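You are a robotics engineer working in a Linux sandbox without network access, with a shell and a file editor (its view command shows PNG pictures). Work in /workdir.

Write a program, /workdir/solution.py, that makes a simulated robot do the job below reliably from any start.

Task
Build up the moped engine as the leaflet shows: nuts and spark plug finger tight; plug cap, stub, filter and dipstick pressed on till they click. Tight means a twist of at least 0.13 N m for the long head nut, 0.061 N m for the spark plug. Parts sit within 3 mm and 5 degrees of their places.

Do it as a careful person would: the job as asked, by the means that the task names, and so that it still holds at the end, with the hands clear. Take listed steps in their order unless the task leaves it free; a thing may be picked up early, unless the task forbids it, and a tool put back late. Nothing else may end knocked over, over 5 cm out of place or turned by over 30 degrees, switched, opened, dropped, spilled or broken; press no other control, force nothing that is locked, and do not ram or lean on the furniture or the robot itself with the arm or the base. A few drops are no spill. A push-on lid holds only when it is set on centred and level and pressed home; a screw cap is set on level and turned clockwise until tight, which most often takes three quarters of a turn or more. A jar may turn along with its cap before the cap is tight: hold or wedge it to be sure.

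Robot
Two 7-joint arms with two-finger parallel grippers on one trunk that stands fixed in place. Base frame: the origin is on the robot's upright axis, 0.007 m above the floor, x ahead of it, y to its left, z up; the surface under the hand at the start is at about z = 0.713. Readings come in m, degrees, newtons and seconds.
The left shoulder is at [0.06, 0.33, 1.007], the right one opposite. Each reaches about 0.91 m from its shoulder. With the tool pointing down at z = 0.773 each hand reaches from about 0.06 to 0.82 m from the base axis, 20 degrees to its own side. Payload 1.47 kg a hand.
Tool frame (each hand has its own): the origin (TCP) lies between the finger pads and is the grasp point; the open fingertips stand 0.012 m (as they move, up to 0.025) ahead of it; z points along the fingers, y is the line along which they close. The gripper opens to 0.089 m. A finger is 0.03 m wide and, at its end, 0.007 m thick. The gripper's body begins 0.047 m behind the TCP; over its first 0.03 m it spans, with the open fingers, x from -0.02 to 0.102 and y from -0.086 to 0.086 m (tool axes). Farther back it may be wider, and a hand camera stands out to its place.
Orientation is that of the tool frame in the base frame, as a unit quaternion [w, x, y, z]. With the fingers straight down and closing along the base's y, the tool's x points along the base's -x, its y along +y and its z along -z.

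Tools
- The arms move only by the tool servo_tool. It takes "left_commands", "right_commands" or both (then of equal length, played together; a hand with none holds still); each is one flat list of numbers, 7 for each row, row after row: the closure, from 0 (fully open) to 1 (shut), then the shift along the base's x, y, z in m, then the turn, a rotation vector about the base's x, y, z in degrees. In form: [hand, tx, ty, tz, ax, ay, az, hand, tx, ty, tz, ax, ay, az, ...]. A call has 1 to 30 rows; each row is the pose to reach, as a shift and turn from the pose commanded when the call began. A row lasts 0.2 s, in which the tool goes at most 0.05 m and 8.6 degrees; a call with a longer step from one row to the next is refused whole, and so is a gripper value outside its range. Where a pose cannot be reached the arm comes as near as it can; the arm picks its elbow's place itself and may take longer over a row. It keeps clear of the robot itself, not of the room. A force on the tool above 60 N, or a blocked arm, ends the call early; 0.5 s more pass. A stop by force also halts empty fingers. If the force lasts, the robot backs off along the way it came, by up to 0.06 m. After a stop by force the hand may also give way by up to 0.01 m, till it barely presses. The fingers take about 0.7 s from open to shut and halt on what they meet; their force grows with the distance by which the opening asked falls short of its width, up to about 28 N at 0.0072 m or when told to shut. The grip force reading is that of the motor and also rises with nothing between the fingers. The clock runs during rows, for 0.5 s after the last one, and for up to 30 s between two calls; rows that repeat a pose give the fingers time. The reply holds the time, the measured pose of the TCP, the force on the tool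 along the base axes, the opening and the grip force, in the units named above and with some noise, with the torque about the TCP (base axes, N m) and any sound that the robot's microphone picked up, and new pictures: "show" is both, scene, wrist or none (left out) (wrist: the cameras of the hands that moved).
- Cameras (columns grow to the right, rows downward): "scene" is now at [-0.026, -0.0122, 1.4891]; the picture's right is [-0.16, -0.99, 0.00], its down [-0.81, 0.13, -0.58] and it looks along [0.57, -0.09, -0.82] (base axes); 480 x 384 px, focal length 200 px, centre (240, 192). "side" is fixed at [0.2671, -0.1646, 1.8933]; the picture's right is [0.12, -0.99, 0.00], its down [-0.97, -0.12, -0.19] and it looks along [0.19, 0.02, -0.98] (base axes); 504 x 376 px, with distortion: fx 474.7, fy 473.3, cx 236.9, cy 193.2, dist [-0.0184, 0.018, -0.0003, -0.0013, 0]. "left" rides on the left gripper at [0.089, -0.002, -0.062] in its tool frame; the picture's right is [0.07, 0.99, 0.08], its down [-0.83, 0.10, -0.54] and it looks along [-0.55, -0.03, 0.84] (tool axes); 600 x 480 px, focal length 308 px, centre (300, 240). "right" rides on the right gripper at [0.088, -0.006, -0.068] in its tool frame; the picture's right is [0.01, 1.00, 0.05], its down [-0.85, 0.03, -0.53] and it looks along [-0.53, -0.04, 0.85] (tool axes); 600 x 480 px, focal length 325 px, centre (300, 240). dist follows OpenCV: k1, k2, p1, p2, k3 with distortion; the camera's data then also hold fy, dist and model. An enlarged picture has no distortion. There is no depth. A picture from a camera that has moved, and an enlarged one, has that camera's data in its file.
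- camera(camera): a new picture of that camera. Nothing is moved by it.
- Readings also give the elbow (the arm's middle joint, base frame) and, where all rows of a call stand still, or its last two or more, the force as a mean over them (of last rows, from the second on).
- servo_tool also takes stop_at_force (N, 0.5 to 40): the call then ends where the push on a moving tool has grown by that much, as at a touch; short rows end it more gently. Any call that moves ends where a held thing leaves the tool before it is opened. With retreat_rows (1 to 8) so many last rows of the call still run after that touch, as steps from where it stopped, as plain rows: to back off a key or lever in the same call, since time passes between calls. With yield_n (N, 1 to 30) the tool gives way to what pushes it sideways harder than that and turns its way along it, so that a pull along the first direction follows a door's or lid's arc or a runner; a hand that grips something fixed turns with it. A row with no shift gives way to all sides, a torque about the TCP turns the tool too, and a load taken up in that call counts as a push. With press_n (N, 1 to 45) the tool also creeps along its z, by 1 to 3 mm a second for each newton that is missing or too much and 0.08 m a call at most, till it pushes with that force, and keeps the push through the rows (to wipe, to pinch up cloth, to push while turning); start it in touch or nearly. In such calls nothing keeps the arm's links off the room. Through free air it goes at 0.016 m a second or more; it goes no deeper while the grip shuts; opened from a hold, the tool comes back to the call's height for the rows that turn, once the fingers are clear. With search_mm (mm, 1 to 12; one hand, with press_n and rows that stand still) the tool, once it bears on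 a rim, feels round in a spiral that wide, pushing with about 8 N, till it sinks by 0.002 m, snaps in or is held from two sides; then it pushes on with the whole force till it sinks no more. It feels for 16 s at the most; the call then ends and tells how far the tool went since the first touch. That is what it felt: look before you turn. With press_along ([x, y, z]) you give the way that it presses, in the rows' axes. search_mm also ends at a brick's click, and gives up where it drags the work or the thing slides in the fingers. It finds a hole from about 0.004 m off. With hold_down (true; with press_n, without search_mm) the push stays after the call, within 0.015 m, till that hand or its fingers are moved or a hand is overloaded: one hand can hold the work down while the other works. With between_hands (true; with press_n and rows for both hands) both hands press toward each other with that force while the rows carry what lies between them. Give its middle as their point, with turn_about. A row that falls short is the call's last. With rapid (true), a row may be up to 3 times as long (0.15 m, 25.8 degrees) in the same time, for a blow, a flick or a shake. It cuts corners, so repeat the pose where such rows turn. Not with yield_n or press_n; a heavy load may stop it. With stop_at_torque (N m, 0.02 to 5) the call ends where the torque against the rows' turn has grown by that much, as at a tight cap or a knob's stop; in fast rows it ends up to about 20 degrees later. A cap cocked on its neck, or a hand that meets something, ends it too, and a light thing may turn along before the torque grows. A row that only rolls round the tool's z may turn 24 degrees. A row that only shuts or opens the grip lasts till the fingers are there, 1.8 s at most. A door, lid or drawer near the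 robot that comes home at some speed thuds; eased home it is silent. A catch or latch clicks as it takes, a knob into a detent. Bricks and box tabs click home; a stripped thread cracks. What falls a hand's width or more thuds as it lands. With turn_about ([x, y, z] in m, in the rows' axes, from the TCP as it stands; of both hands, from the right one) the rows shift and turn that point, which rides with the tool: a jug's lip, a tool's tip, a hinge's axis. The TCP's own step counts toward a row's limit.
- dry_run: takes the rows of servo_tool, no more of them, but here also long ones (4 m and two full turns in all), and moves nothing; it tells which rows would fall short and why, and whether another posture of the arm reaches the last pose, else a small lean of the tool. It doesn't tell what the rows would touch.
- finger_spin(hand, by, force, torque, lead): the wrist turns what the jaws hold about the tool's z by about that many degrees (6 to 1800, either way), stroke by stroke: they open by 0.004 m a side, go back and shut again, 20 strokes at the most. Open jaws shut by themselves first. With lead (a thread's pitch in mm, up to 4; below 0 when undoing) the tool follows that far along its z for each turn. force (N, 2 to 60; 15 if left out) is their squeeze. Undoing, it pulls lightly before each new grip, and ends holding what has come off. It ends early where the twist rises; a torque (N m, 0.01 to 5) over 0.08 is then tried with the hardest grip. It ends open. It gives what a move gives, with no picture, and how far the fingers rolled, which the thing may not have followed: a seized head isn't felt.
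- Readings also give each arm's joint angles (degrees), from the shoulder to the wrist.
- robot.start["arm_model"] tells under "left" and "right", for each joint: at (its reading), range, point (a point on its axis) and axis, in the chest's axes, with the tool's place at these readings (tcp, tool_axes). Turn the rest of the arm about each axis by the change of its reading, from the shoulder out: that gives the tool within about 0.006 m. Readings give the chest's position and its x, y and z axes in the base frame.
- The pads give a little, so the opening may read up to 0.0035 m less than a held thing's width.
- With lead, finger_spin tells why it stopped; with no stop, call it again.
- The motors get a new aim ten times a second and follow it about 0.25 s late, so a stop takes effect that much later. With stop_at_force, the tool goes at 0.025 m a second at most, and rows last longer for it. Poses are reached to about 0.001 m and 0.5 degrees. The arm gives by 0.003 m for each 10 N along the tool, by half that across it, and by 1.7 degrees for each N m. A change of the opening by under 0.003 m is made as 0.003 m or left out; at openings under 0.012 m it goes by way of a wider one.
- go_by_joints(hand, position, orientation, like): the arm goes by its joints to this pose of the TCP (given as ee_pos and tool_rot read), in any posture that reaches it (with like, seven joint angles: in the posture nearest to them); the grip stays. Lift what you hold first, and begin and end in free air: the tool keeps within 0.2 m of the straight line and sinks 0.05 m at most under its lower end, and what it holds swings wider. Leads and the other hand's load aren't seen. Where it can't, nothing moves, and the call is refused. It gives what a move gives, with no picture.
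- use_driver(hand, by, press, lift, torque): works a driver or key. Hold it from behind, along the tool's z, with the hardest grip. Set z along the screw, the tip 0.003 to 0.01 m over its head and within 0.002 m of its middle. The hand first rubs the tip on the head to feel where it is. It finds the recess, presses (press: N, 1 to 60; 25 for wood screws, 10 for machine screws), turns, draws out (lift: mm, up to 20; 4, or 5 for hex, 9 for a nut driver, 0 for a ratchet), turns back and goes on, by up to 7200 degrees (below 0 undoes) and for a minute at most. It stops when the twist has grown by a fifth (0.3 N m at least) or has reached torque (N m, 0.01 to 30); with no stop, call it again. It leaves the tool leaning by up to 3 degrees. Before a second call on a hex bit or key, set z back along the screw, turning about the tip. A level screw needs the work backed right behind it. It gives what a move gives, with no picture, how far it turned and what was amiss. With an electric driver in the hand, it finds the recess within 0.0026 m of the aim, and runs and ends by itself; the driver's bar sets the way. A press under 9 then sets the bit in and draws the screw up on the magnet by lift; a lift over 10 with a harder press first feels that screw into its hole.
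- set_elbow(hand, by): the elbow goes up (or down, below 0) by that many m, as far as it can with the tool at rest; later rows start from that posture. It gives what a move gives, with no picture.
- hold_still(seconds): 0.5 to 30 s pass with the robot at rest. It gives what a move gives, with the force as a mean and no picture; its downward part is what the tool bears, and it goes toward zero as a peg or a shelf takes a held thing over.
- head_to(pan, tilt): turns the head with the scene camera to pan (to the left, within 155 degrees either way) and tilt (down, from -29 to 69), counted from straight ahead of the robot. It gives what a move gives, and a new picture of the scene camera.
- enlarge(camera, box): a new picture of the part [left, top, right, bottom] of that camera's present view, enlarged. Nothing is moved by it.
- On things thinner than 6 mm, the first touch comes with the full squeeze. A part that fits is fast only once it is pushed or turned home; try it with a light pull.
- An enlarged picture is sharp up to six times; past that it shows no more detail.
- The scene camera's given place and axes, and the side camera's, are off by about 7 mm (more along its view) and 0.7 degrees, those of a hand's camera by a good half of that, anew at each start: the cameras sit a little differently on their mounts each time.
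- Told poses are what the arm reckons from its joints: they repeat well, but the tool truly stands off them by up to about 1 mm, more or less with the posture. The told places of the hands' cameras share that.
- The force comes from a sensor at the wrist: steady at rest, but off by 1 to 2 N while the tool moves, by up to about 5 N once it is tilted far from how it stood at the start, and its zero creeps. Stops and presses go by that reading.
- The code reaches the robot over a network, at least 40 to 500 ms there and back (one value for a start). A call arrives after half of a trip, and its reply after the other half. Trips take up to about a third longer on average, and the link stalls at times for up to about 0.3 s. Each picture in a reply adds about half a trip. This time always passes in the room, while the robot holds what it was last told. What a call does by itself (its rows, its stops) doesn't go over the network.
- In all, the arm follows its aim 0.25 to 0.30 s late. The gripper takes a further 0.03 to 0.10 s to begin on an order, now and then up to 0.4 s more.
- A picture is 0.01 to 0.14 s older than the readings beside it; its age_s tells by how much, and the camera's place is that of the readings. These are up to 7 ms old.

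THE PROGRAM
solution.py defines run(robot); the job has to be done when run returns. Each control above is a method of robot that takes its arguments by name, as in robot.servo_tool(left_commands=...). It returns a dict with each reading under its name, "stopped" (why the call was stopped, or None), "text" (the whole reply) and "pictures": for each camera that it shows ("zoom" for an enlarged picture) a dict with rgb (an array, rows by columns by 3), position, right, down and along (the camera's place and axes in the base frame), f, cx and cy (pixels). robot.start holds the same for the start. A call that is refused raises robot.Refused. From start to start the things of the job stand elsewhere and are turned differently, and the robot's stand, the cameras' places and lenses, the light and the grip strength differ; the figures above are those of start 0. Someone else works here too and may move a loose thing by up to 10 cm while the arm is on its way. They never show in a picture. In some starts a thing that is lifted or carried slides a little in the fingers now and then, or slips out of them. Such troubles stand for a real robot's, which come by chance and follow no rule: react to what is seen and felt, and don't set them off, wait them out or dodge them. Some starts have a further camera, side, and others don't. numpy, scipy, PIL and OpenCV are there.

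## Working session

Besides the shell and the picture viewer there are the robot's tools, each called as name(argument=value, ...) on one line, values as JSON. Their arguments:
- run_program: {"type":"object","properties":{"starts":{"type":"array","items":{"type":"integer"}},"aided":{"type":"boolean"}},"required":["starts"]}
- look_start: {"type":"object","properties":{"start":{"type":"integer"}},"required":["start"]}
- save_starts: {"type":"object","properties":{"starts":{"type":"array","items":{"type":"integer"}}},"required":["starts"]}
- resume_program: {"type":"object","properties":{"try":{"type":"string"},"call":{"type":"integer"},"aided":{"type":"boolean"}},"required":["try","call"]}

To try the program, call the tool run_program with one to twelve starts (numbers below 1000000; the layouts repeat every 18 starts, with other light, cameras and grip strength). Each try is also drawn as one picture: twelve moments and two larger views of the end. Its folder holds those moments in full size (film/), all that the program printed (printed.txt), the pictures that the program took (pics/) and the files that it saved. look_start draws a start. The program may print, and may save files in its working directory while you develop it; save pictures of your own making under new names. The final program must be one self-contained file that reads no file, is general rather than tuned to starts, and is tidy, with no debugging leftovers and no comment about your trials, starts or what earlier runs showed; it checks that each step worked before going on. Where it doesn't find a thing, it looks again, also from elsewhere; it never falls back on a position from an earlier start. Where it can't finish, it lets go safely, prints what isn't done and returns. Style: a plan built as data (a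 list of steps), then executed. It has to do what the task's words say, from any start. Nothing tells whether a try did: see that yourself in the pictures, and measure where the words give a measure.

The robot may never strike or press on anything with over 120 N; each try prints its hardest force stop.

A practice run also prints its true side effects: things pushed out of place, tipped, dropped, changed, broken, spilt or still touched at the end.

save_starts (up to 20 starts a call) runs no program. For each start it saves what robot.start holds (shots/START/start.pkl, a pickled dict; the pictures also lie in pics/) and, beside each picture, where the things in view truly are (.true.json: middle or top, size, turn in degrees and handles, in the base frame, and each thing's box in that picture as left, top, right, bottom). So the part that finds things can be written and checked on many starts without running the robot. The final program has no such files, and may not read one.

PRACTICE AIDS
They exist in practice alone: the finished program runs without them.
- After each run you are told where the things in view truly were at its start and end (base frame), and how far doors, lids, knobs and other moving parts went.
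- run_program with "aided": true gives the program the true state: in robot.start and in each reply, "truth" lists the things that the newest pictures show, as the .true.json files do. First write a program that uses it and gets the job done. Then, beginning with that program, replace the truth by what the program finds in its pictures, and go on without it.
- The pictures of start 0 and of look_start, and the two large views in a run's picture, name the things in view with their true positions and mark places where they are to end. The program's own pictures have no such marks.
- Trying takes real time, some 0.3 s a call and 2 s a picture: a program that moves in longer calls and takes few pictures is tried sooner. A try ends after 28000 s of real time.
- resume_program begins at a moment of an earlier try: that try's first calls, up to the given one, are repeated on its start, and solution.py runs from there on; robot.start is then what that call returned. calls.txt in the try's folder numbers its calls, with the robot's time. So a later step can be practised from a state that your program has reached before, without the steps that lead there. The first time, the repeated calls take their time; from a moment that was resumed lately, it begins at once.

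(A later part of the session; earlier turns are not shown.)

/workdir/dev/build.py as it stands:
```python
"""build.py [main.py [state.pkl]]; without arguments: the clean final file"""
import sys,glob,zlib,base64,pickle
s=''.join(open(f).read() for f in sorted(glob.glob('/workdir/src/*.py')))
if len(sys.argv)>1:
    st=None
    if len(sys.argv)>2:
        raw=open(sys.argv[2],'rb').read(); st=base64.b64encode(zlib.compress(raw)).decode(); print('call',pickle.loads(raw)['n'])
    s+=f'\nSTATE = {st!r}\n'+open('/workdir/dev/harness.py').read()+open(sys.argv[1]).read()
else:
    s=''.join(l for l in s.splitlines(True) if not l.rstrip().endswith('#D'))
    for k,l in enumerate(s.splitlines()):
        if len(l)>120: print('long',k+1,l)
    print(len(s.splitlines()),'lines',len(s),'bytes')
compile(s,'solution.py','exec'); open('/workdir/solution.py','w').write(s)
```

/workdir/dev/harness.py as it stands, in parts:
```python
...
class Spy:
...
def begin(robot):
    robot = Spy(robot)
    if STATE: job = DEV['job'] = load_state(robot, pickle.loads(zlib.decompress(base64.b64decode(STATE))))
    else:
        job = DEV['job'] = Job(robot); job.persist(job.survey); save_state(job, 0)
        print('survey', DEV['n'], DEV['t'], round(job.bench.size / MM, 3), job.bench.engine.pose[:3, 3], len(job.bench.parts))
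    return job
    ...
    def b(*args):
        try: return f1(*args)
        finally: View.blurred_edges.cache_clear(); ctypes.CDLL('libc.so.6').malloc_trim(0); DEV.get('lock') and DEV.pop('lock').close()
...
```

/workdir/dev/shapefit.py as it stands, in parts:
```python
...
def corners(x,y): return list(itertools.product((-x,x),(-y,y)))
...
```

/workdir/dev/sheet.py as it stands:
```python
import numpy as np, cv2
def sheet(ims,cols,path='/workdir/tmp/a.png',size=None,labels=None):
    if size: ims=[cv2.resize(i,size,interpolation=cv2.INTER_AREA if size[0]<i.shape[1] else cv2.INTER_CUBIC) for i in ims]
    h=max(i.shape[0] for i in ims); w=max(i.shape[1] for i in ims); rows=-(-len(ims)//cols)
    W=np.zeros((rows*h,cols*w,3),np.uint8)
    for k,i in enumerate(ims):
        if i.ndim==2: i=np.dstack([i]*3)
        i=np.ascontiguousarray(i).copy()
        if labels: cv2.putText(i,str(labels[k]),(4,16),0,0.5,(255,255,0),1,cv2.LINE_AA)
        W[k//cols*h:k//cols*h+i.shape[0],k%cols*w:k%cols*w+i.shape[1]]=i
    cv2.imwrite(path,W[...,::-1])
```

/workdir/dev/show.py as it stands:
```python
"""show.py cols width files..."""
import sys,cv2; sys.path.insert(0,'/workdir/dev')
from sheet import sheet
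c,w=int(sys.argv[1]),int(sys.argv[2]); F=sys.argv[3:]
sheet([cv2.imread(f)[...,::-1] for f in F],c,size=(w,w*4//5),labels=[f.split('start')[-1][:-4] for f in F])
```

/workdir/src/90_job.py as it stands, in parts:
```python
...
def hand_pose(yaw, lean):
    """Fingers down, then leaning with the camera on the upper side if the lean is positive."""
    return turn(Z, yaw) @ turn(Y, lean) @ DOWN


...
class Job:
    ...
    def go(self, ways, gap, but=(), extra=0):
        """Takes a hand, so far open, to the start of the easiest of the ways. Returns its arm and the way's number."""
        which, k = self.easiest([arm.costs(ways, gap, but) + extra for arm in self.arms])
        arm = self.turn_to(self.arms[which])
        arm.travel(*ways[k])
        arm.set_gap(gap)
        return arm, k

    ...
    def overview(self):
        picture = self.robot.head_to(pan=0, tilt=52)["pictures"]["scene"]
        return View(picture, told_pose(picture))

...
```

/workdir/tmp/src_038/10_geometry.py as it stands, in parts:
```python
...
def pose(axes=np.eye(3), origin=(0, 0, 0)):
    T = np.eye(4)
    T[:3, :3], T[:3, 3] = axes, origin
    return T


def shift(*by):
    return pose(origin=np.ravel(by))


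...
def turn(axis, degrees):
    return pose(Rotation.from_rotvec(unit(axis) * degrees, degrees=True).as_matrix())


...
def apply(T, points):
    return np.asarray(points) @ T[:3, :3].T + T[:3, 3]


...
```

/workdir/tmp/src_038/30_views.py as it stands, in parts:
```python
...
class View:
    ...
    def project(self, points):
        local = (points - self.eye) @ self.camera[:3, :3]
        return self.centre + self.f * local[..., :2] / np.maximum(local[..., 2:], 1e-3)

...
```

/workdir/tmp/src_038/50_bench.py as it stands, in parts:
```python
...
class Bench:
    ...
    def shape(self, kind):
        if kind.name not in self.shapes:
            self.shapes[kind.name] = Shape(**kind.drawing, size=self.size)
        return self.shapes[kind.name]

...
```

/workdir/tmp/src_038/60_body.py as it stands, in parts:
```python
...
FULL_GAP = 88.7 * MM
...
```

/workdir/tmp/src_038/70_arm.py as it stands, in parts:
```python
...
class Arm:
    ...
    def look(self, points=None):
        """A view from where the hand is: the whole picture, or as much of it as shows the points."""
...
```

```bash
cd /workdir && cat > dev/m_leaf.py <<'E'
def run(robot):
    job=begin(robot); v=job.overview(); b=job.bench
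    px=v.project(apply(b.leaflet.pose,b.leaflet.shape.corners[:8])); lo,hi=px.min(0)-2,px.max(0)+2
    pic=robot.enlarge(camera='scene',box=[*lo,*hi])['pictures']['zoom']; cv2.imwrite('leaf0.png',pic['rgb'][...,::-1])
    c=apply(b.leaflet.pose,b.leaflet.shape.corners[:8]); mid=c.mean(0)
    poses=[shift(mid)@hand_pose(yaw,lean)@shift(-0.02,0,-d) for d in (0.25,0.3,0.35) for lean in (60,75,90) for yaw in (160,180,200)]
    arm=job.go([[T] for T in poses],FULL_GAP)[0]
    cv2.imwrite('leaf1.png',arm.look(c).rgb[...,::-1])
    ax=b.leaflet.pose[:3,:3]@turn(Y,25)[:3,:3]
    for k,(y,z) in enumerate([(0.105,0.06),(-0.105,0.06),(0.105,-0.06),(-0.105,-0.06)]):
        cv2.imwrite(f'leaf{k+2}.png',arm.look(mid+np.array([[0,y+a,z+e] for a in(-.11,.11) for e in(-.08,.08)])@ax.T).rgb[...,::-1])
E
python dev/build.py dev/m_leaf.py runs/038_start105/state_0.pkl
```

```text
call 51
```

resume_program(try="038_start105", call=51)

```text
start 105: the program ran to its end; ended at 115 s after 11 calls; force stops 0; side effects: none; picture: runs/039_start105/film.png
truly, at the start (base frame, m): base gasket middle [0.356, 0.233, 0.729], turned 102.0 degrees; finned cylinder barrel middle [0.486, 0.143, 0.747], turned 137.0 degrees; copper head gasket middle [0.368, 0.143, 0.729], turned -89.0 degrees; cylinder head middle [0.61, 0.269, 0.729], turned 134.0 degrees; thick washer middle [0.373, -0.265, 0.731], turned 85.0 degrees; thick washer middle [0.359, -0.31, 0.731], turned 54.0 degrees; thick washer middle [0.348, -0.356, 0.731], turned 85.0 degrees; thick washer middle [0.334, -0.4, 0.731], turned -93.0 degrees; long head nut middle [0.634, -0.353, 0.72], turned 88.0 degrees; long head nut middle [0.348, -0.077, 0.72], turned 10.0 degrees; long head nut middle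 [0.343, -0.143, 0.72], turned 92.0 degrees; long head nut middle [0.282, -0.354, 0.72], turned 36.0 degrees; spark plug middle [0.254, -0.454, 0.721], turned 46.0 degrees; spark plug cap middle [0.586, -0.248, 0.723], turned -98.0 degrees; intake stub middle [0.562, -0.522, 0.728], turned 51.0 degrees; air filter middle [0.659, -0.105, 0.736], turned -117.0 degrees
truly, at the end (base frame, m): base gasket middle [0.356, 0.233, 0.729], turned 102.0 degrees; finned cylinder barrel middle [0.486, 0.143, 0.747], turned 137.0 degrees; copper head gasket middle [0.368, 0.143, 0.729], turned -89.0 degrees; cylinder head middle [0.61, 0.269, 0.729], turned 134.0 degrees; thick washer middle [0.373, -0.265, 0.731], turned 85.0 degrees; thick washer middle [0.359, -0.31, 0.731], turned 54.0 degrees; long head nut middle [0.634, -0.353, 0.72], turned 88.0 degrees; long head nut middle [0.348, -0.077, 0.72], turned 10.0 degrees; long head nut middle [0.343, -0.143, 0.72], turned 92.0 degrees; long head nut middle [0.282, -0.354, 0.72], turned 36.0 degrees; spark plug middle [0.254, -0.454, 0.721], turned 46.0 degrees; spark plug cap middle [0.586, -0.248, 0.723], turned -98.0 degrees; intake stub middle [0.562, -0.522, 0.728], turned 51.0 degrees; air filter middle [0.659, -0.105, 0.736], turned -117.0 degrees; oil dipstick middle [0.671, -0.198, 0.724], turned 54.0 degrees; leaflet middle [0.824, -0.157, 0.852], turned -95.0 degrees
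```

```bash
cd /workdir && python dev/show.py 2 760 runs/039_start105/leaf[2-5].png
```

```text
(no output)
```

View /workdir/tmp/a.png

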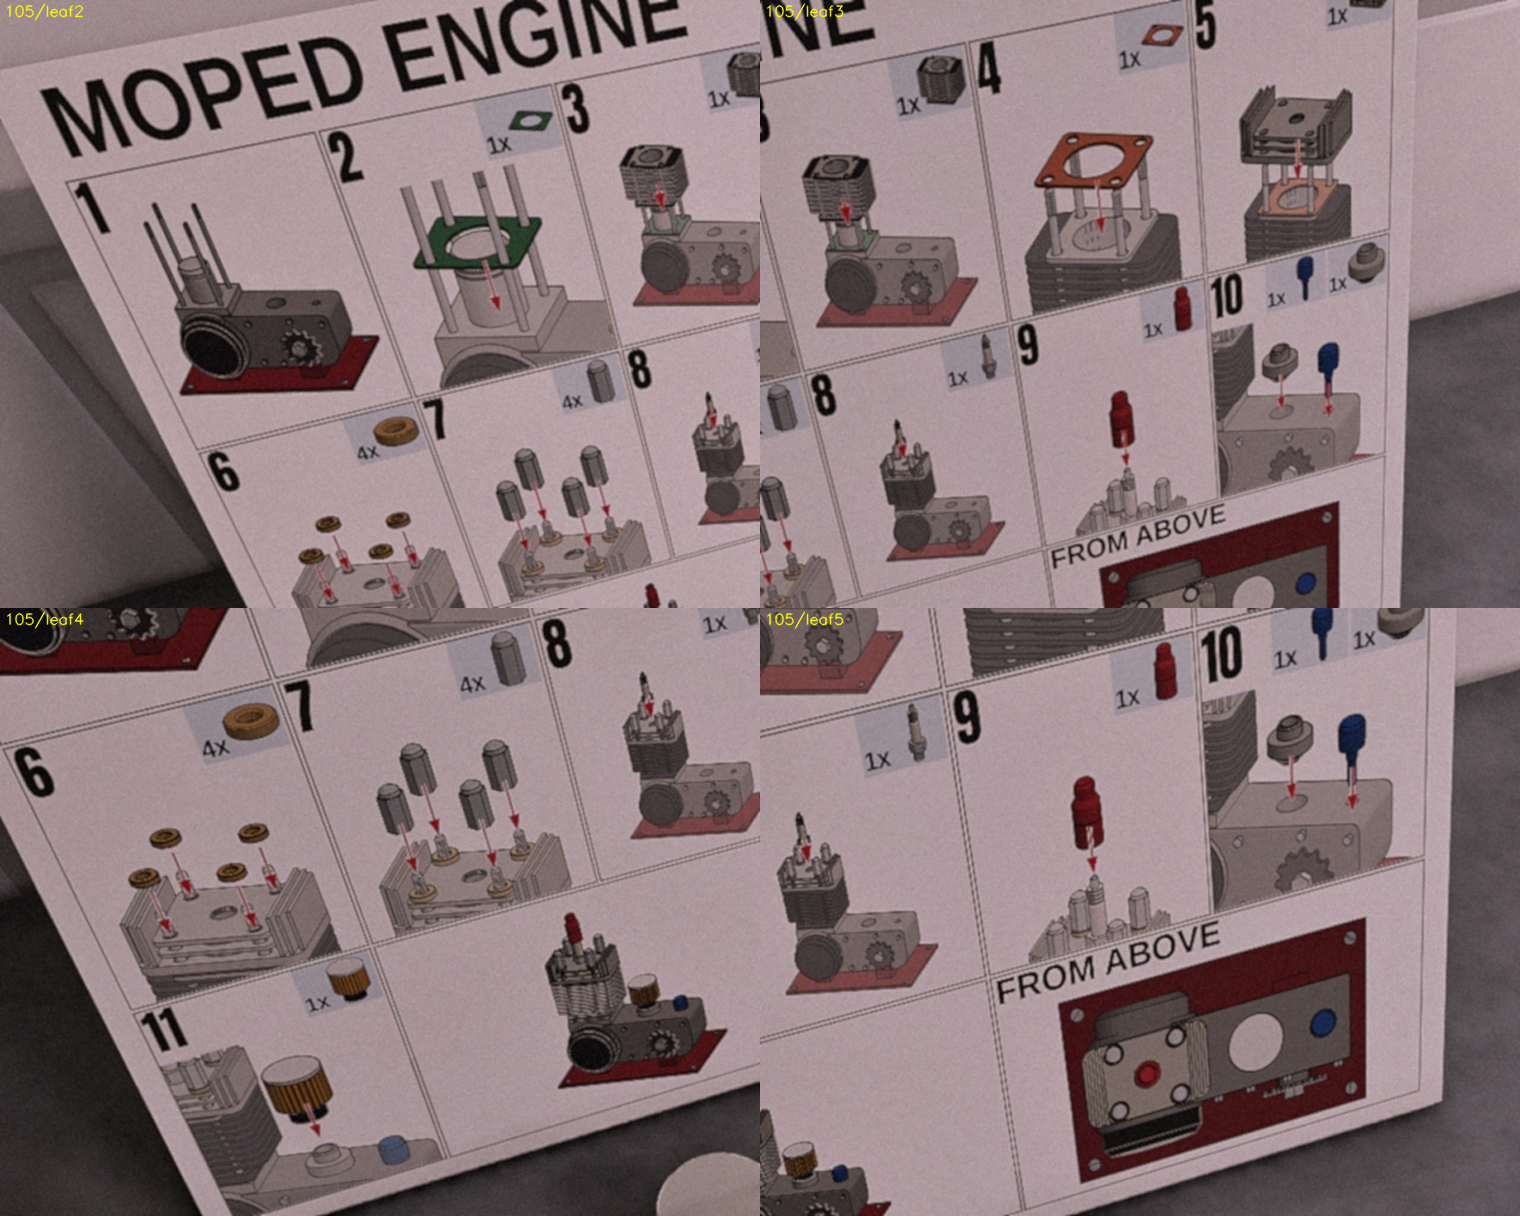

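```bash
cd /workdir && ls src dev && wc -l src/* && cat src/90_job.py
```

```text
dev:
base0.py
build.py
cal0.py
fake.py
fitparts.py
harness.py
kin0.py
lg.sh
load.py
m_drop.py
m_first.py
m_hand.py
m_leaf.py
m_nut.py
m_servo.py
m_x.py
notes.py
off.py
par.sh
shapefit.py
sheet.py
show.py
spy.sh
state.py
sum.sh
sv.py
t_base.py
t_find.py
t_flip.py
t_gask.py
t_kit.py
t_leaf.py
t_map.py
t_mem.py
t_one.py
t_pat.py
t_plan.py
t_room.py
t_size.py
t_tumble.py
t_wood.py
t_x.py
truth.py
two.sh
x_survey.py

src:
10_geometry.py
20_shapes.py
30_views.py
35_fitting.py
40_parts.py
50_bench.py
60_body.py
70_arm.py
80_plan.py
90_job.py
    72 src/10_geometry.py
   117 src/20_shapes.py
   169 src/30_views.py
    96 src/35_fitting.py
   122 src/40_parts.py
   304 src/50_bench.py
   137 src/60_body.py
   287 src/70_arm.py
    42 src/80_plan.py
   600 src/90_job.py
  1946 total
# ---------------------------------------------------------------- doing the job

def hand_pose(yaw, lean):
    """Fingers down, then leaning with the camera on the upper side if the lean is positive."""
    return turn(Z, yaw) @ turn(Y, lean) @ DOWN


def grasp_pose(lean, width, depth):
    """The tool pose with the origin amid the pads, whose lowest corner is then that far below it."""
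    slope, side = np.tan(np.radians(abs(lean))) + 1e-9, np.copysign(1, lean)
    chord = -depth * slope, min(depth / slope, 2 * HALF_FINGER * np.hypot(1, slope) - depth * slope)
    corner = side * np.mean(chord), 0, -depth
    return shift(corner) @ hand_pose(0, lean) @ shift(side * HALF_FINGER, 0, -fingertip(width))


def awkwardness(grasp, part):
    """Grows as the hand leans, both where it takes the part and where it will hold it upright."""
    return (angle(grasp[:3, 2], -part.pose[:3, 2]) ** 2 + angle(grasp[:3, 2], -Z) ** 2 / 2) / 80 ** 2


def pick_way(grasp):
    return [grasp @ shift(-by * Z) for by in (0.06, 0.025, 0.003)] + [raised(grasp, 0.004)]


class Job:
    def __init__(self, robot):
        self.robot, self.bench = robot, Bench()
        self.arms = right, left = [Arm(robot, self.bench, name) for name in ("right", "left")]
        right.other, left.other = left, right
        self.last, self.setbacks, self.rest, self.searched = right, 0, None, []

    def easiest(self, costs):
        """The index of the least cost. After a setback it is a fairly low one, so that the next try differs."""
        costs = costs + min(0.15 * self.setbacks, 0.5) * CHANCE.random(np.shape(costs))
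        if not np.isfinite(costs).any():
            raise Trouble("there is no room for a hand")
        return np.unravel_index(costs.argmin(), costs.shape)

    def turn_to(self, arm):
        arm.other.park()
        self.last = arm
        return arm

    def go(self, ways, gap, but=(), extra=0):
        """Takes a hand, so far open, to the start of the easiest of the ways. Returns its arm and the way's number."""
        which, k = self.easiest([arm.costs(ways, gap, but) + extra for arm in self.arms])
        arm = self.turn_to(self.arms[which])
        arm.travel(*ways[k])
        arm.set_gap(gap)
        return arm, k

    # ---- finding the parts

    def overview(self):
        picture = self.robot.head_to(pan=0, tilt=52)["pictures"]["scene"]
        return View(picture, told_pose(picture))

    def sweep(self, arm):
        """Views of the table from all round that arm's side; after a setback, from somewhat different places."""
        views, scatter = [], CHANCE.normal(0, (0.03, 0.03, 0, 15, 3), np.shape(SURVEY))
        self.turn_to(arm).set_gap(FULL_GAP)
        for x, y, z, yaw, lean in SURVEY + scatter * (self.setbacks > 0):
            options = [[shift(x, arm.side * (y - by), z) @ hand_pose(arm.side * yaw, lean)] for by in (0, 0.07, 0.14)]
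            costs = arm.costs(options, FULL_GAP) + (0, 0.1, 0.2)
            if np.isfinite(costs.min()):
                arm.travel(*options[costs.argmin()])
                views.append(arm.look())
        arm.park()
        return views

    def feel_engine(self):
        """How much higher than it was seen the crankcase's top is felt to be."""
        spot = apply(self.bench.engine.pose, np.multiply((*BARE_CASE, CASE_TOP), self.bench.size)) + fingertip(0) * Z
        ways = [[shift(spot + by * Z) @ hand_pose(yaw, 0) for by in (0.05, 0.009)] for yaw in range(0, 360, 30)]
        arm, k = self.go(ways, 0)
        arm.move(ways[k][1])
        touched = arm.feel(raised(ways[k][1], -0.018), 3, 0.004)
        error = arm.tool[2, 3] - spot[2]
        print("  felt engine", round(error / MM, 1))  #D
        arm.move(ways[k][0])
        if not touched:
            raise Trouble("the engine is not where it seemed to be")
        return error

    def survey(self):
        """Finds the table, the engine and the kit, and trues up the hand cameras on the way."""
        bench, spots = self.bench, []
        bench.find_table(self.overview())
        bench.keep_above(220)
        for arm in self.arms:
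            arm.park()
        overview = self.overview()
        bench.find_table(overview)
        sweeps = {arm: self.sweep(arm) for arm in self.arms}
        for arm, own in sweeps.items():
            correction, seen = calibrate(own)
            arm.adjust(own, correction)
            spots += list(seen)
        views = sum(sweeps.values(), [])
        bench.find_engine(views, np.array(spots))
        bench.find_leaflet(overview, views)
        bench.keep_above(75)
        bench.lift(self.feel_engine())
        for arm, own in sweeps.items():
            print("  camera off", round(bench.height_error(own) / MM, 1))  #D
            arm.adjust(own, shift(bench.height_error(own) * Z))
            arm.ground = np.median([bench.ground(view) for view in own], 0)
        bench.find_table(overview, views)
        bench.find_kit(views)
        bench.unexplored = []

    def view_of(self, part):
        """Takes a hand to where its camera sees the part from close by."""
        poses = [shift(part.middle) @ hand_pose(yaw, lean) @ shift(-0.02, 0, -distance)
                 for distance in (0.13, 0.22) for lean in (20, 0, 40) for yaw in range(0, 360, 30)]
        return self.view_from(poses, np.repeat([0, 0.1, 0.1, 0.2, 0.3, 0.3], 12), part)

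    def view_from(self, poses, costs, part):
        """A view of the part from the easiest of the tool poses from which nothing hides it."""
        points = apply(part.pose, part.shape.corners[::5])
        hidden = [np.any([t.hides(points, apply(T, self.last.eye), -MM) for t in self.bench.things(part)], 0).mean()
                  for T in poses]
        arm = self.go([[T] for T in poses], 0.06, extra=costs + 3 * np.array(hidden))[0]
        return arm.look(part.middle + grid(*[part.shape.radius + 0.01] * 2))

    def inspect(self, part):
        """Looks at a part from close by, from two sides if in doubt, and corrects its pose. Tells if it is there."""
        bench, kind, views, level = self.bench, part.kind, [self.view_of(part)], part.bottom - self.bench.height
        rests = [resting(part.shape, part.pose, level)]
        fit = bench.recognise(kind, part.middle, views, rests, 8 * MM, bench.fixtures, (3, 3, 0, 0, 0, 8))
        note("locate", part, fit, views)  #D
        if fit.score < 0.55 or self.setbacks or self.searched:
            beside = [self.last.tool @ shift(by * Y) for by in (-0.08, 0.08, -0.04, 0.04)]
            views.append(self.view_from(beside, (0, 0, 0.5, 0.5), part))
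            rests += [resting(part.shape, turn(Y, tilt), z) for tilt in sorted({tilt for tilt, _ in kind.rests})
                      for z in np.unique(np.maximum(level + np.arange(-10, 11, 5) * MM, 0))]
            fit = bench.recognise(kind, part.middle, views, rests, 15 * MM, bench.fixtures, (3, 3, 2, 4, 4, 8))
            note("again", part, fit, views)  #D
            print("  lies", round(angle(fit.pose[:3, 2], Z), 1), round((Thing(part.shape, fit.pose).bottom - bench.height) / MM, 1))  #D
        part.pose = fit.pose
        if part.bottom < bench.height + 2 * MM:
            part.pose = raised(part.pose, bench.height - part.bottom)
        return fit.score > 0.56 - 0.012 * self.setbacks

    def look_round(self, arm):
        """Whole views from above where the hand is."""
        views, place = [], np.r_[arm.tool[:2, 3], self.bench.height]
        for lean in (35, 10, -5):
            options = [[shift(place) @ hand_pose(yaw, lean) @ shift(-0.3 * Z)] for yaw in range(0, 360, 30)]
            with suppress(Trouble):
                views.append(self.go(options, FULL_GAP)[0].look())
        return views

    def leads(self, kind):
        """What may be a loose part of that kind: one that is known, then what views from near and far suggest."""
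        def promise(fit):
            return fit.score * 0.6 ** sum(norm(fit.pose[:3, 3] - place) < 0.015 for place in self.searched)

        bench = self.bench
        yield from [part for part in bench.all_of(kind) if part not in bench.mounted][:1]
        for look in (lambda: self.look_round(self.last), lambda: sum(map(self.sweep, self.arms), [])):
            views, trusted = look(), bench.fixtures if self.setbacks % 3 == 2 else bench.things()
            fits = bench.find(kind, views, 2, trusted) if views else []
            print("  leads", [(round(f.score, 2), f.pose[:3, 3].round(3)) for f in fits[:3]])  #D
            for fit in sorted((fit for fit in fits if fit.score > 0.2), key=promise, reverse=True)[:3]:
                self.searched.append(fit.pose[:3, 3])
                bench.parts.append(Thing(bench.shape(kind), fit.pose, kind))
                yield bench.parts[-1]

    def locate(self, kind):
        """A loose part of that kind, just seen from close by."""
        for part in self.leads(kind):
            try:
                is_there = self.inspect(part)
            finally:
                self.bench.parts.remove(part)
            if is_there:
                self.bench.confirm(part)
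                return part
        raise Trouble(f"no {kind.name} is to be seen")

    # ---- taking and putting

    def seat(self, step):
        return self.bench.engine.pose @ shift(np.multiply(step.seat, self.bench.size))

    def height(self, part, step):
        """How far the part is above its seat, in mm of the nominal size."""
        return (part.pose - self.seat(step))[2, 3] / self.bench.size

    def seat_way(self, step, tool):
        """The way to a tool pose that holds the part in its seat; it begins where the camera sees past the part."""
        size = self.bench.size
        clear, loose = (step.mouth - step.seat[2]) * size, step.loose * size
        away = unit(np.maximum(tool[:3, :3] @ (-0.85, 0, -0.53), (-1, -1, 0)))
        way = [raised(tool, by) for by in (clear + 0.025, clear, (clear + loose) / 2, loose)]
        return [shift(0.075 * away) @ way[0], *way] if step.hold.width > 50 else way

    def grasps(self, part, hold):
        """Families of tool poses that grip the part where it rests; those of one family hold it alike."""
        size, floor, frame, stands = self.bench.size, self.bench.height, np.eye(4), part.tilt < 25
        if stands:
            frame, families = pose(part.pose[:3, :3]), [range(0, 360, part.kind.period or 15)]
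        else:
            families = heading(part.pose[:, 2 if part.tilt < 150 else 0]) + np.array([[0], [180]])
        ends = (0, -26, 26) if part.is_flat and part.bottom < floor + 8 * MM else (0,)
        leans = [lean for lean in (0, 10, 20, 30, 42, 54, -10, -20, -30) if abs(lean) <= hold.lean or not stands]
        for z, lean in itertools.product(hold.heights, leans):
            point = apply(part.pose, z * size * Z)
            depth = hold.depth * size if part.is_flat else min(hold.depth * size, point[2] - floor - 0.5 * MM)
            grasps = [shift(x * size * X) @ grasp_pose(lean, hold.width * size, depth) for x in ends]
            if not stands and lean > 25 and point[2] > floor + 13 * MM:
                grasps.append(hand_pose(0, lean) @ shift((4 * MM - fingertip(hold.width * size)) * Z))
            for yaws, grasp in itertools.product(families, grasps):
                yield [shift(point) @ frame @ turn(Z, yaw + hold.skew) @ grasp for yaw in yaws]

    def choose(self, part, hold, places, way, extra):
        """The easiest way to take the part to one of the places: its cost, the arm, the grasp and the place."""
        width, families = hold.width * self.bench.size, np.array(list(self.grasps(part, hold)))
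        grasps, options = families.reshape(-1, 4, 4), [(np.finfo(float).max, None, None, None)]
        for arm in self.arms:
            picks = arm.costs([pick_way(grasp) for grasp in grasps], width + OPENING, [part])
            picks[self.bench.crowding(carried(grasps, arm.hand(width)), [part]).max(1) > 1.35] = np.inf
            for family, pick in zip(families, picks.reshape(len(families), -1)):
                if np.isfinite(pick.min()):
                    grasp = family[self.easiest(pick)[0]]
                    put = arm.costs([way(tool) for tool in places @ inv(part.pose) @ grasp], width + OPENING, [part])
                    options.append((extra(grasp) + pick.min() + put.min(), arm, grasp, places[put.argmin()]))
        return options[self.easiest([option[0] for option in options])[0]]

    def pick(self, arm, part, grasp, hold):
        bench, width = self.bench, hold.width * self.bench.size
        self.turn_to(arm).set_gap(width + OPENING)
        arm.travel(*pick_way(grasp))
        views, screens = [arm.look(part.middle + grid(*[part.shape.radius + 0.005] * 2))], bench.fixtures
        fit = search(part.shape, [part.pose], grid(4 * MM, 0.5 * MM), views, 0.5 * MM, screens, 200)[0]
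        fit = refine(part.shape, fit.pose, views, (2, 2, 0.2, 0, 0, 5), 1.5 * MM, screens)
        note("hover", part, fit, views)  #D
        if fit.score < 0.38:
            raise Trouble(f"the {part.kind.name} has been moved")
        grasp, part.pose = fit.pose @ inv(part.pose) @ grasp, fit.pose
        arm.move(grasp @ shift(-0.03 * Z))
        if not arm.feel(raised(grasp, 3 * MM)):
            reach = (fingertip(width + OPENING) - fingertip(width)) * grasp[2, 2]
            low = Thing(finger_shape(width), grasp).bottom - bench.height
            if arm.feel(raised(grasp, -reach - 3 * MM if 0 < low < MM else 0), 3, 0.008):
                arm.move(raised(arm.tool, reach + 0.5 * MM))
            arm.set_gap(0 if hold.skew else width - SQUEEZE)
            print("  gripped", round(arm.gap / bench.size, 1), ((arm.tool - grasp)[:3, 3] / MM).round(1))  #D
            if (3 * MM if hold.skew else width - 4 * MM) < arm.gap < width + 4 * MM:
                self.rest = part.pose
                arm.take(part)
                arm.grip[1, 3] -= apply(arm.grip, hold.heights[0] * bench.size * Z)[1]
                on_engine = part.bottom > bench.height + 0.05
                if not arm.feel(raised(arm.tool, 0.03 + on_engine * max(bench.engine.top - part.bottom, 0)), 20):
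                    return
            arm.held = None
            arm.set_gap(width + OPENING)
< truncated lines 329-380 >
... handy], gap, [part])
                         + arm.costs([self.seat_way(step, T) for T in seats @ handy], gap, [part]).min()
                         for arm in self.arms], 0)
        return places[np.argsort(onward)[:12]]

    def set_aside(self, part, step, seats):
        """Moves a part that lies awkwardly to a handier place; one that has tumbled is turned toward upright."""
        if part.tilt < step.hold.lean + 45:
            choices = [self.handy_places(part, step, seats)]
        else:
            tilts = sorted({side * tilt for tilt, _ in [*part.kind.rests, (45, 0)] for side in (1, -1)}, key=abs)
            choices = [self.bench.free_places(part, turn(Y, tilt))[:36] for tilt in tilts]
        for places, hold in itertools.product(choices, (step.hold, *self.makeshift_holds(part, step.hold))):
            cost, arm, grasp, _ = self.choose(part, hold, places, pick_way, lambda g: angle(g[:3, 2], -Z) / 200)
            if arm:
                print("  aside", round(angle(places[0][:3, 2], Z)), hold.skew, round(cost, 2), arm.name, round(angle(grasp[:3, 2], -Z)))  #D
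                self.pick(arm, part, grasp, hold)
                return self.put_down(arm, places)
        raise Trouble(f"there is no room to grip the {part.kind.name}")

    def drag_to_edge(self, part):
        """Drags a gasket that lies too flat to be gripped, with a fingertip on each side of its bore."""
        gap, (lanes, costs) = 44 * self.bench.size, self.bench.lanes(part)
        over = part.top - self.bench.height + 4 * MM
        ways = [raised(lane @ hand_pose(yaw, 0), fingertip(gap) + over) for lane in lanes for yaw in range(0, 360, 90)]
        arm, k = self.go([[raised(way[0], 0.05), *way] for way in ways], gap, [part], np.repeat(costs, 4))
        print("  drag", costs[k // 4].round(2), ways[k][::2, :2, 3].round(3).tolist())  #D
        arm.feel(raised(ways[k][0], -over - 2 * MM), speed=0.012)
        for goal in ways[k][1:]:
            arm.check(arm.straight(raised(goal, (arm.aim - goal)[2, 3]), 0.04, press_n=5))
            print("  dragged", ((raised(arm.tool, over) - goal)[:3, 3] / MM).round(1), arm.force.round())  #D
        part.pose = lanes[k // 4][-1]
        arm.move(raised(arm.tool, 0.05))

    def insert(self, arm, step, turned):
        """Brings the held part over its seat, feels it onto what guides it, slides it down and lets go."""
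        bench, part = self.bench, arm.held
        clear, bench.clicked = step.mouth - step.seat[2], False

        def tool(height=0):
            return raised(self.seat(step) @ turned @ inv(arm.grip), height * bench.size)

        def report(tag):  #D
            print("  " + tag, ((part.pose - self.seat(step))[:3, 3] / bench.size).round(1))  #D
        def lower():
            heights = np.arange(step.loose, -4, -0.5)
            hand = np.r_[arm.hand(arm.gap), arm.hand(arm.gap + OPENING)]
            free = bench.crowding(carried(np.array([tool(h) for h in heights]), hand), [part]).max(1) < 0.85
            lowest = heights[max(np.cumprod(free).sum() - 1, 0)]
            arm.move(tool(clear + 20))
            touched = arm.feel(tool(clear + 3)) or arm.feel(tool(lowest), speed=0.012)
            touched = touched or self.height(part, step) > lowest + 1
            report(f"low {lowest} felt")  #D
            if self.measure_grip(arm) and self.height(part, step) > clear - 15:
                return False
            if touched and clear - 4 < self.height(part, step) < clear + 3.5:
                arm.bear_down(8, 2, search_mm=3)
                report("searched")  #D
            elif touched and step.loose < self.height(part, step) < clear:
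                arm.bear_down(step.hold.push, 10, yield_n=2)
                report("pushed")  #D
            astray = norm((part.pose - self.seat(step))[:2, 3])
            return self.height(part, step) < clear - 3 and astray < 4 * MM

        arm.travel(*self.seat_way(step, tool()))
        for attempt in range(4):
            self.measure_grip(arm)
            bench.sight_engine(arm.look(apply(self.seat(step), grid(0.05, 0.05) + clear * bench.size * Z)), arm.name)
            with suppress(Slipped):
                if not lower():
                    arm.move(raised(arm.tool, (clear + 20 - self.height(part, step)) * bench.size))
                    arm.move(self.seat_way(step, tool())[0])
                    continue
            arm.release()
            part.pose = arm.tool @ arm.grip
            arm.move(raised(arm.tool, (clear + 30 - self.height(part, step)) * bench.size))
            return
        raise Trouble(f"the {part.kind.name} does not go on")

    def bring(self, step):
        """Finds the part and leaves it on what guides it to its seat."""
        turns = np.array([turn(Z, by) for by in range(0, 360, 180 if step.kind.period == 180 else 15)])
        seats = self.seat(step) @ turns
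        for tolerable in (0.6 if step.hold.width < 50 and self.setbacks % 3 == 2 else 1.3, 2, 3, 3, 3):
            part = self.locate(step.kind)
            cost, arm, grasp, seat = self.choose(part, step.hold, seats, lambda tool: self.seat_way(step, tool),
                                                 lambda g: 1.5 * awkwardness(g, part))
            print("  plan", arm and (round(cost, 2), arm.name, round(angle(grasp[:3, 2], -Z)), round(angle(grasp[:3, 2], -part.pose[:3, 2]))))  #D
            if cost < tolerable:
                self.pick(arm, part, grasp, step.hold)
                self.insert(arm, step, inv(self.seat(step)) @ seat)
                return part
            if part.is_flat:
                self.drag_to_edge(part)
            else:
                self.set_aside(part, step, seats)
        raise Trouble(f"the {step.kind.name} cannot be taken to its seat")

    # ---- fastening

    def find_on_seat(self, arm, part, step):
        """Sees where on the way down to its seat the part is."""
        bench = self.bench
        view = arm.look(apply(self.seat(step), part.shape.middle + grid(0.05, 0.05) + step.loose / 3 * bench.size * Z))
        bench.sight_engine(view, arm.name)
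        seat, screens = self.seat(step), bench.fixtures
        poses = [seat @ turn(Z, by) for by in (range(0, 60, 6) if part.kind.period == 60 else [0])]
        heights = np.arange(-4, step.mouth - step.seat[2], 0.5)[:, None, None] * bench.size * Z
        offsets = heights + grid(1.2 * MM, 0.4 * MM, [unit(np.cross(seat[:3, 3] - view.eye, Z))])
        fit = search(part.shape, poses, offsets.reshape(-1, 3), [view], 0.6 * MM, screens, 200)[0]
        fit = refine(part.shape, fit.pose, [view], (0.1, 0.1, 2, 0.5, 0.5, 3), 1.5 * MM, screens)
        if part.kind is WASHER:
            fit = bench.by_colour(part.kind, fit, [view], screens)
        note("after", Thing(part.shape, seat, part.kind), fit, [view], screens=screens)  #D
        if fit.score < 0.27:
            raise Trouble(f"the {part.kind.name} is not on its seat")
        part.pose = fit.pose

    def come_over(self, part, step, height, gap, leans=(0, 15, -15, 30), depth=0.1):
        """Takes a hand over the part. Returns its arm, and the pose with the fingertips that deep past that height."""
        size, options = self.bench.size, list(itertools.product(range(0, 360, 30), leans, (0.035, 0.012)))
        clear = max(step.mouth - step.seat[2], part.shape.corners[:, 2].max() / size) * size - height * size

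        def tool(yaw, lean, by=0):
            tips = raised(self.seat(step), (self.height(part, step) + height) * size + by)
            return tips @ turn(Z, yaw) @ grasp_pose(lean, gap, depth * size)

        ways = [[tool(yaw, lean, by) for by in (clear + room, 0.004)] for yaw, lean, room in options]
        arm, k = self.go(ways, gap, [part], [abs(lean) / 20 - 20 * room for _, lean, room in options])
        self.find_on_seat(arm, part, step)
        return arm, tool(*options[k][:2])

    def slide(self, part, step):
        """Pushes a gasket down the studs with the edges of both fingers, which are level if there is room."""
        size, gaps = self.bench.size, np.tile(step.fasten.gaps, 4) * self.bench.size

        def way(k):
            lean, past_middle = (90, 14 * MM) if k < 4 else (78, 2 * MM)
            down = (self.seat(step) @ shift(1.5 * size * Z) @ hand_pose(90 * k, lean)
                    @ shift(HALF_FINGER, 0, past_middle - fingertip(gaps[k])))
            return [raised(down, 0.055) @ shift(-0.06 * Z), *(raised(down, by) for by in (0.055, 0.025, 0.002))]

        arm, k = self.go([way(k) for k in range(8)], 0.066, [part], np.repeat([0, 1], 4))
        self.bench.sight_engine(arm.look(), arm.name)
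        home = not arm.feel(way(k)[1])
        if home:
            self.bench.sight_engine(arm.look(), arm.name)
            arm.set_gap(gaps[k])
            home = arm.shove(raised(way(k)[-1], -0.002))
            arm.feel(raised(arm.tool, 0.008), 20)
            arm.set_gap(0.066)
            arm.move(way(k)[1])
        arm.move(way(k)[0])
        if not home:
            raise Trouble(f"the {part.kind.name} sticks")

    def push(self, part, step):
        arm, tool = self.come_over(part, step, step.fasten.height, step.fasten.gap * self.bench.size)
        above = arm.tool
        home = arm.shove(raised(tool, -self.height(part, step) * self.bench.size))
        arm.move(above)
        if not home:
            raise Trouble(f"the {part.kind.name} sticks")

    def screw(self, part, step):
        gap = step.hold.width * self.bench.size + OPENING
        arm, tool = self.come_over(part, step, step.fasten.height, gap, leans=[0])
        above = arm.tool
        arm.move(raised(tool, 0.025))
        stopped = "in the way" if arm.feel(tool) else ""
        for _ in range(4):
            stopped = stopped or arm.call("finger_spin", hand=arm.name, by=1800, lead=step.fasten.pitch,
                                          torque=step.fasten.torque)
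        print("  spun", ((arm.tool - tool)[:3, 3] / MM).round(1))  #D
        arm.set_gap(gap)
        arm.move(raised(arm.tool, (above - arm.tool)[2, 3]))
        if "torque asked for" not in stopped:
            raise Trouble(f"the {part.kind.name} is not tight")

    def press(self, part, step):
        """Presses a part home. If it makes no click, it is tried with a pull and then pressed once more."""
        if not self.clicks_home(part, step):
            fast = self.holds_fast(part, step)
            if not self.clicks_home(part, step) and not fast:
                raise Trouble(f"the {part.kind.name} has not clicked")

    def clicks_home(self, part, step):
        """Pushes on a part's top, harder and harder, and tells whether it has been heard to click."""
        arm, tool = self.come_over(part, step, step.fasten.height, 0)
        above = arm.tool
        arm.move(raised(tool, 8 * MM))
        arm.feel(raised(tool, -10 * MM), speed=0.008)
        print("  touched", ((arm.tool - tool)[:3, 3] / MM).round(1), round(angle(tool[:3, 2], -Z)))  #D
        for force in (15, 30, 45):
            arm.bear_down(force, 8, yield_n=2)
            if self.bench.clicked:
                break
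        else:
            arm.feel(raised(arm.aim, -5 * MM), 7, 0.002)
        arm.bear_down(3, 12, yield_n=2)
        print("  pressed", force, ((arm.tool - tool)[:3, 3] / MM).round(1))  #D
        arm.move(raised(arm.tool, (above - arm.tool)[2, 3]))
        return self.bench.clicked

    def holds_fast(self, part, step):
        """Tries a part with a light pull."""
        width = step.hold.width * self.bench.size
        arm, tool = self.come_over(part, step, step.hold.heights[0], width + OPENING, depth=step.hold.depth)
        above = arm.tool
        arm.feel(tool)
        arm.set_gap(width - SQUEEZE)
        fast = arm.feel(raised(tool, 5 * MM), 2, 0.004) and (arm.tool - tool)[2, 3] < 1.5 * MM
        print("  pulled", fast, ((arm.tool - tool)[:3, 3] / MM).round(1))  #D
        arm.set_gap(width + OPENING)
        arm.move(above)
        return fast

    def finish(self, part, step):
        """Fastens the part and makes sure that it is home. What will not slide is left for the next part to push."""
        fasten = {Slide: self.slide, Push: self.push, Screw: self.screw, Press: self.press}.get(type(step.fasten))
        for tries_left in (3, 2, 1, 0):
            left_to_next = fasten == self.slide and not tries_left
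            try:
                if fasten and not left_to_next:
                    fasten(part, step)
                elif tries_left < 3:
                    self.view_of(part)
                self.find_on_seat(self.last, part, step)
                if abs(self.height(part, step)) > (2.7 if fasten == self.screw else 6) and not left_to_next:
                    raise Trouble(f"the {part.kind.name} is not home")
                part.pose = shift(self.seat(step)[:3, 3]) @ turn(Z, heading(part.pose[:, 0]))
                return self.bench.mounted.append(part)
            except Trouble as trouble:
                if not tries_left:
                    raise
                self.setback(trouble)

    # ---- the steps

    def setback(self, trouble):
        """Counts a trouble, and takes an empty hand off what it may touch."""
        print(f"Setback: {trouble}.")
        self.setbacks += 1
        arm = self.last
        if not arm.held and self.bench.crowding(carried(arm.tool[None], arm.hand(arm.gap))).max() > 0:
            with suppress(Trouble):
                arm.set_gap(arm.gap + 4 * MM)
                arm.straight(raised(arm.tool, 0.06), 0.025)

    def let_go(self):
        """Sets down what a hand may hold: on the bare table if it gets there, else on what is below it."""
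        for arm in self.arms:
            if arm.held:
                with suppress(Trouble):
                    self.put_down(arm, self.bench.free_places(arm.held, self.rest))
            if arm.held:
                with suppress(Trouble):
                    above = arm.tool
                    arm.feel(raised(above, self.bench.height - arm.held.bottom))
                    arm.release()
                    arm.move(above)

    def fit(self, step):
        self.finish(self.bring(step), step)

    def persist(self, action, *arguments):
        """Tries an action till it works or has met too many setbacks."""
        self.setbacks, self.searched = 0, []
        while True:
            try:
                return action(*arguments)
            except Trouble as trouble:
                self.setback(trouble)
                self.let_go()
                if self.setbacks >= 14:
                    raise


def run(robot):
    job, steps = Job(robot), list(PLAN)
    try:
        job.persist(job.survey)
        while steps:
            job.persist(job.fit, steps[0])
            steps.pop(0)
        print("The engine is built up.")
    except Trouble as trouble:
        print(f"Stopped: {trouble}. Not done: {', '.join(step.kind.name for step in steps)}.")
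    for arm in (job.last, job.last.other):
        with suppress(Trouble):
            arm.park()
```

```bash
cd /workdir && cat dev/build.py && cat src/80_plan.py
```

```text
"""build.py [main.py [state.pkl]]; without arguments: the clean final file"""
import sys,glob,zlib,base64,pickle
s=''.join(open(f).read() for f in sorted(glob.glob('/workdir/src/*.py')))
if len(sys.argv)>1:
    st=None
    if len(sys.argv)>2:
        raw=open(sys.argv[2],'rb').read(); st=base64.b64encode(zlib.compress(raw)).decode(); print('call',pickle.loads(raw)['n'])
    s+=f'\nSTATE = {st!r}\n'+open('/workdir/dev/harness.py').read()+open(sys.argv[1]).read()
else:
    s=''.join(l for l in s.splitlines(True) if not l.rstrip().endswith('#D'))
    for k,l in enumerate(s.splitlines()):
        if len(l)>120: print('long',k+1,l)
    print(len(s.splitlines()),'lines',len(s),'bytes')
compile(s,'solution.py','exec'); open('/workdir/solution.py','w').write(s)
# ---------------------------------------------------------------- the plan (mm in the engine's frame)

# How a part is held: at which heights, how wide it is there, how far the fingertips reach past that,
# how far the hand may lean, how hard it may push (N), and how far it is turned from the part's sides (degrees).
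Hold = namedtuple("Hold", "heights width depth lean push skew", defaults=[8, 0])

# A part is slid down the studs by level fingers, so far open along the engine and across it.
Slide = namedtuple("Slide", "gaps")

# A part is pushed down the studs by the fingertips, that far apart, on its top, which lies at that height.
Push = namedtuple("Push", "height gap")

# A part is screwed with the fingertips at that height on it, on a thread of that pitch, up to that twist (N m).
Screw = namedtuple("Screw", "height pitch torque")

# A part is pressed on its top, which lies at that height, till it clicks.
Press = namedtuple("Press", "height")

# seat: where the part ends; mouth: the height at which it meets what it goes onto;
# loose: how far above its seat it is guided well enough to be let go; fasten: what is done to it then.
Step = namedtuple("Step", "kind hold seat mouth loose fasten", defaults=[None])

PLAN = [
    Step(BASE_GASKET, Hold([0.75], 58, 5, 30), (0, 0, DECK), STUD_TOP, 60, Slide((52, 56.5))),
    Step(BARREL, Hold([58], 60, 8, 30, 16), (0, 0, 101.5), STUD_TOP, 2, Push(66, 44)),
    Step(HEAD_GASKET, Hold([0.75], 58, 4, 20), (0, 0, 167.5), STUD_TOP, 9, Push(1.5, 44)),
    Step(HEAD, Hold([14], 60, 7, 30), (0, 0, 169), STUD_TOP, 2, Push(22, 20)),
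    *(Step(WASHER, Hold([2], 15.3, 3, 10), (*stud, 191), STUD_TOP, 12) for stud in STUDS),
    *(Step(NUT, Hold([16, 20], 15, 7, 55), (*stud, 195), STUD_TOP, 8, Screw(11, 1, 0.2)) for stud in STUDS),
    Step(PLUG, Hold([48, 54], 12, 7, 55), (0, 0, 179), 191, 7, Screw(46, 1.25, 0.12)),
    Step(CAP, Hold([18, 24], 20.4, 9, 55), (0, 0, 228), 238, 4, Press(44)),
    Step(STUB, Hold([16], 36, 4, 30), (*INTAKE, 80.4), CASE_TOP, 4, Press(29)),
    Step(DIPSTICK, Hold([40, 46], 21.2, 8, 55), (*OIL_HOLE, 60), CASE_TOP, 10, Press(49)),
    Step(FILTER, Hold([34], 43.8, 9, 30), (*INTAKE, 99.8), 109.4, 4, Press(46)),
]

# Tool poses from which the left hand surveys the table, as x, y, z, yaw and lean; the right hand mirrors them.
SURVEY = [(0.36, 0.42, 1.05, 180, 35), (0.6, 0.42, 1.05, 180, 35), (0.66, 0.12, 1.08, 180, 38),
          (0.38, 0.1, 1.05, 180, 28), (0.5, 0.2, 1.05, 100, 10), (0.45, 0.24, 1.08, 20, 5),
          (0.5, 0.22, 1.05, 260, 0), (0.58, 0.03, 1.08, 230, 20)]
```

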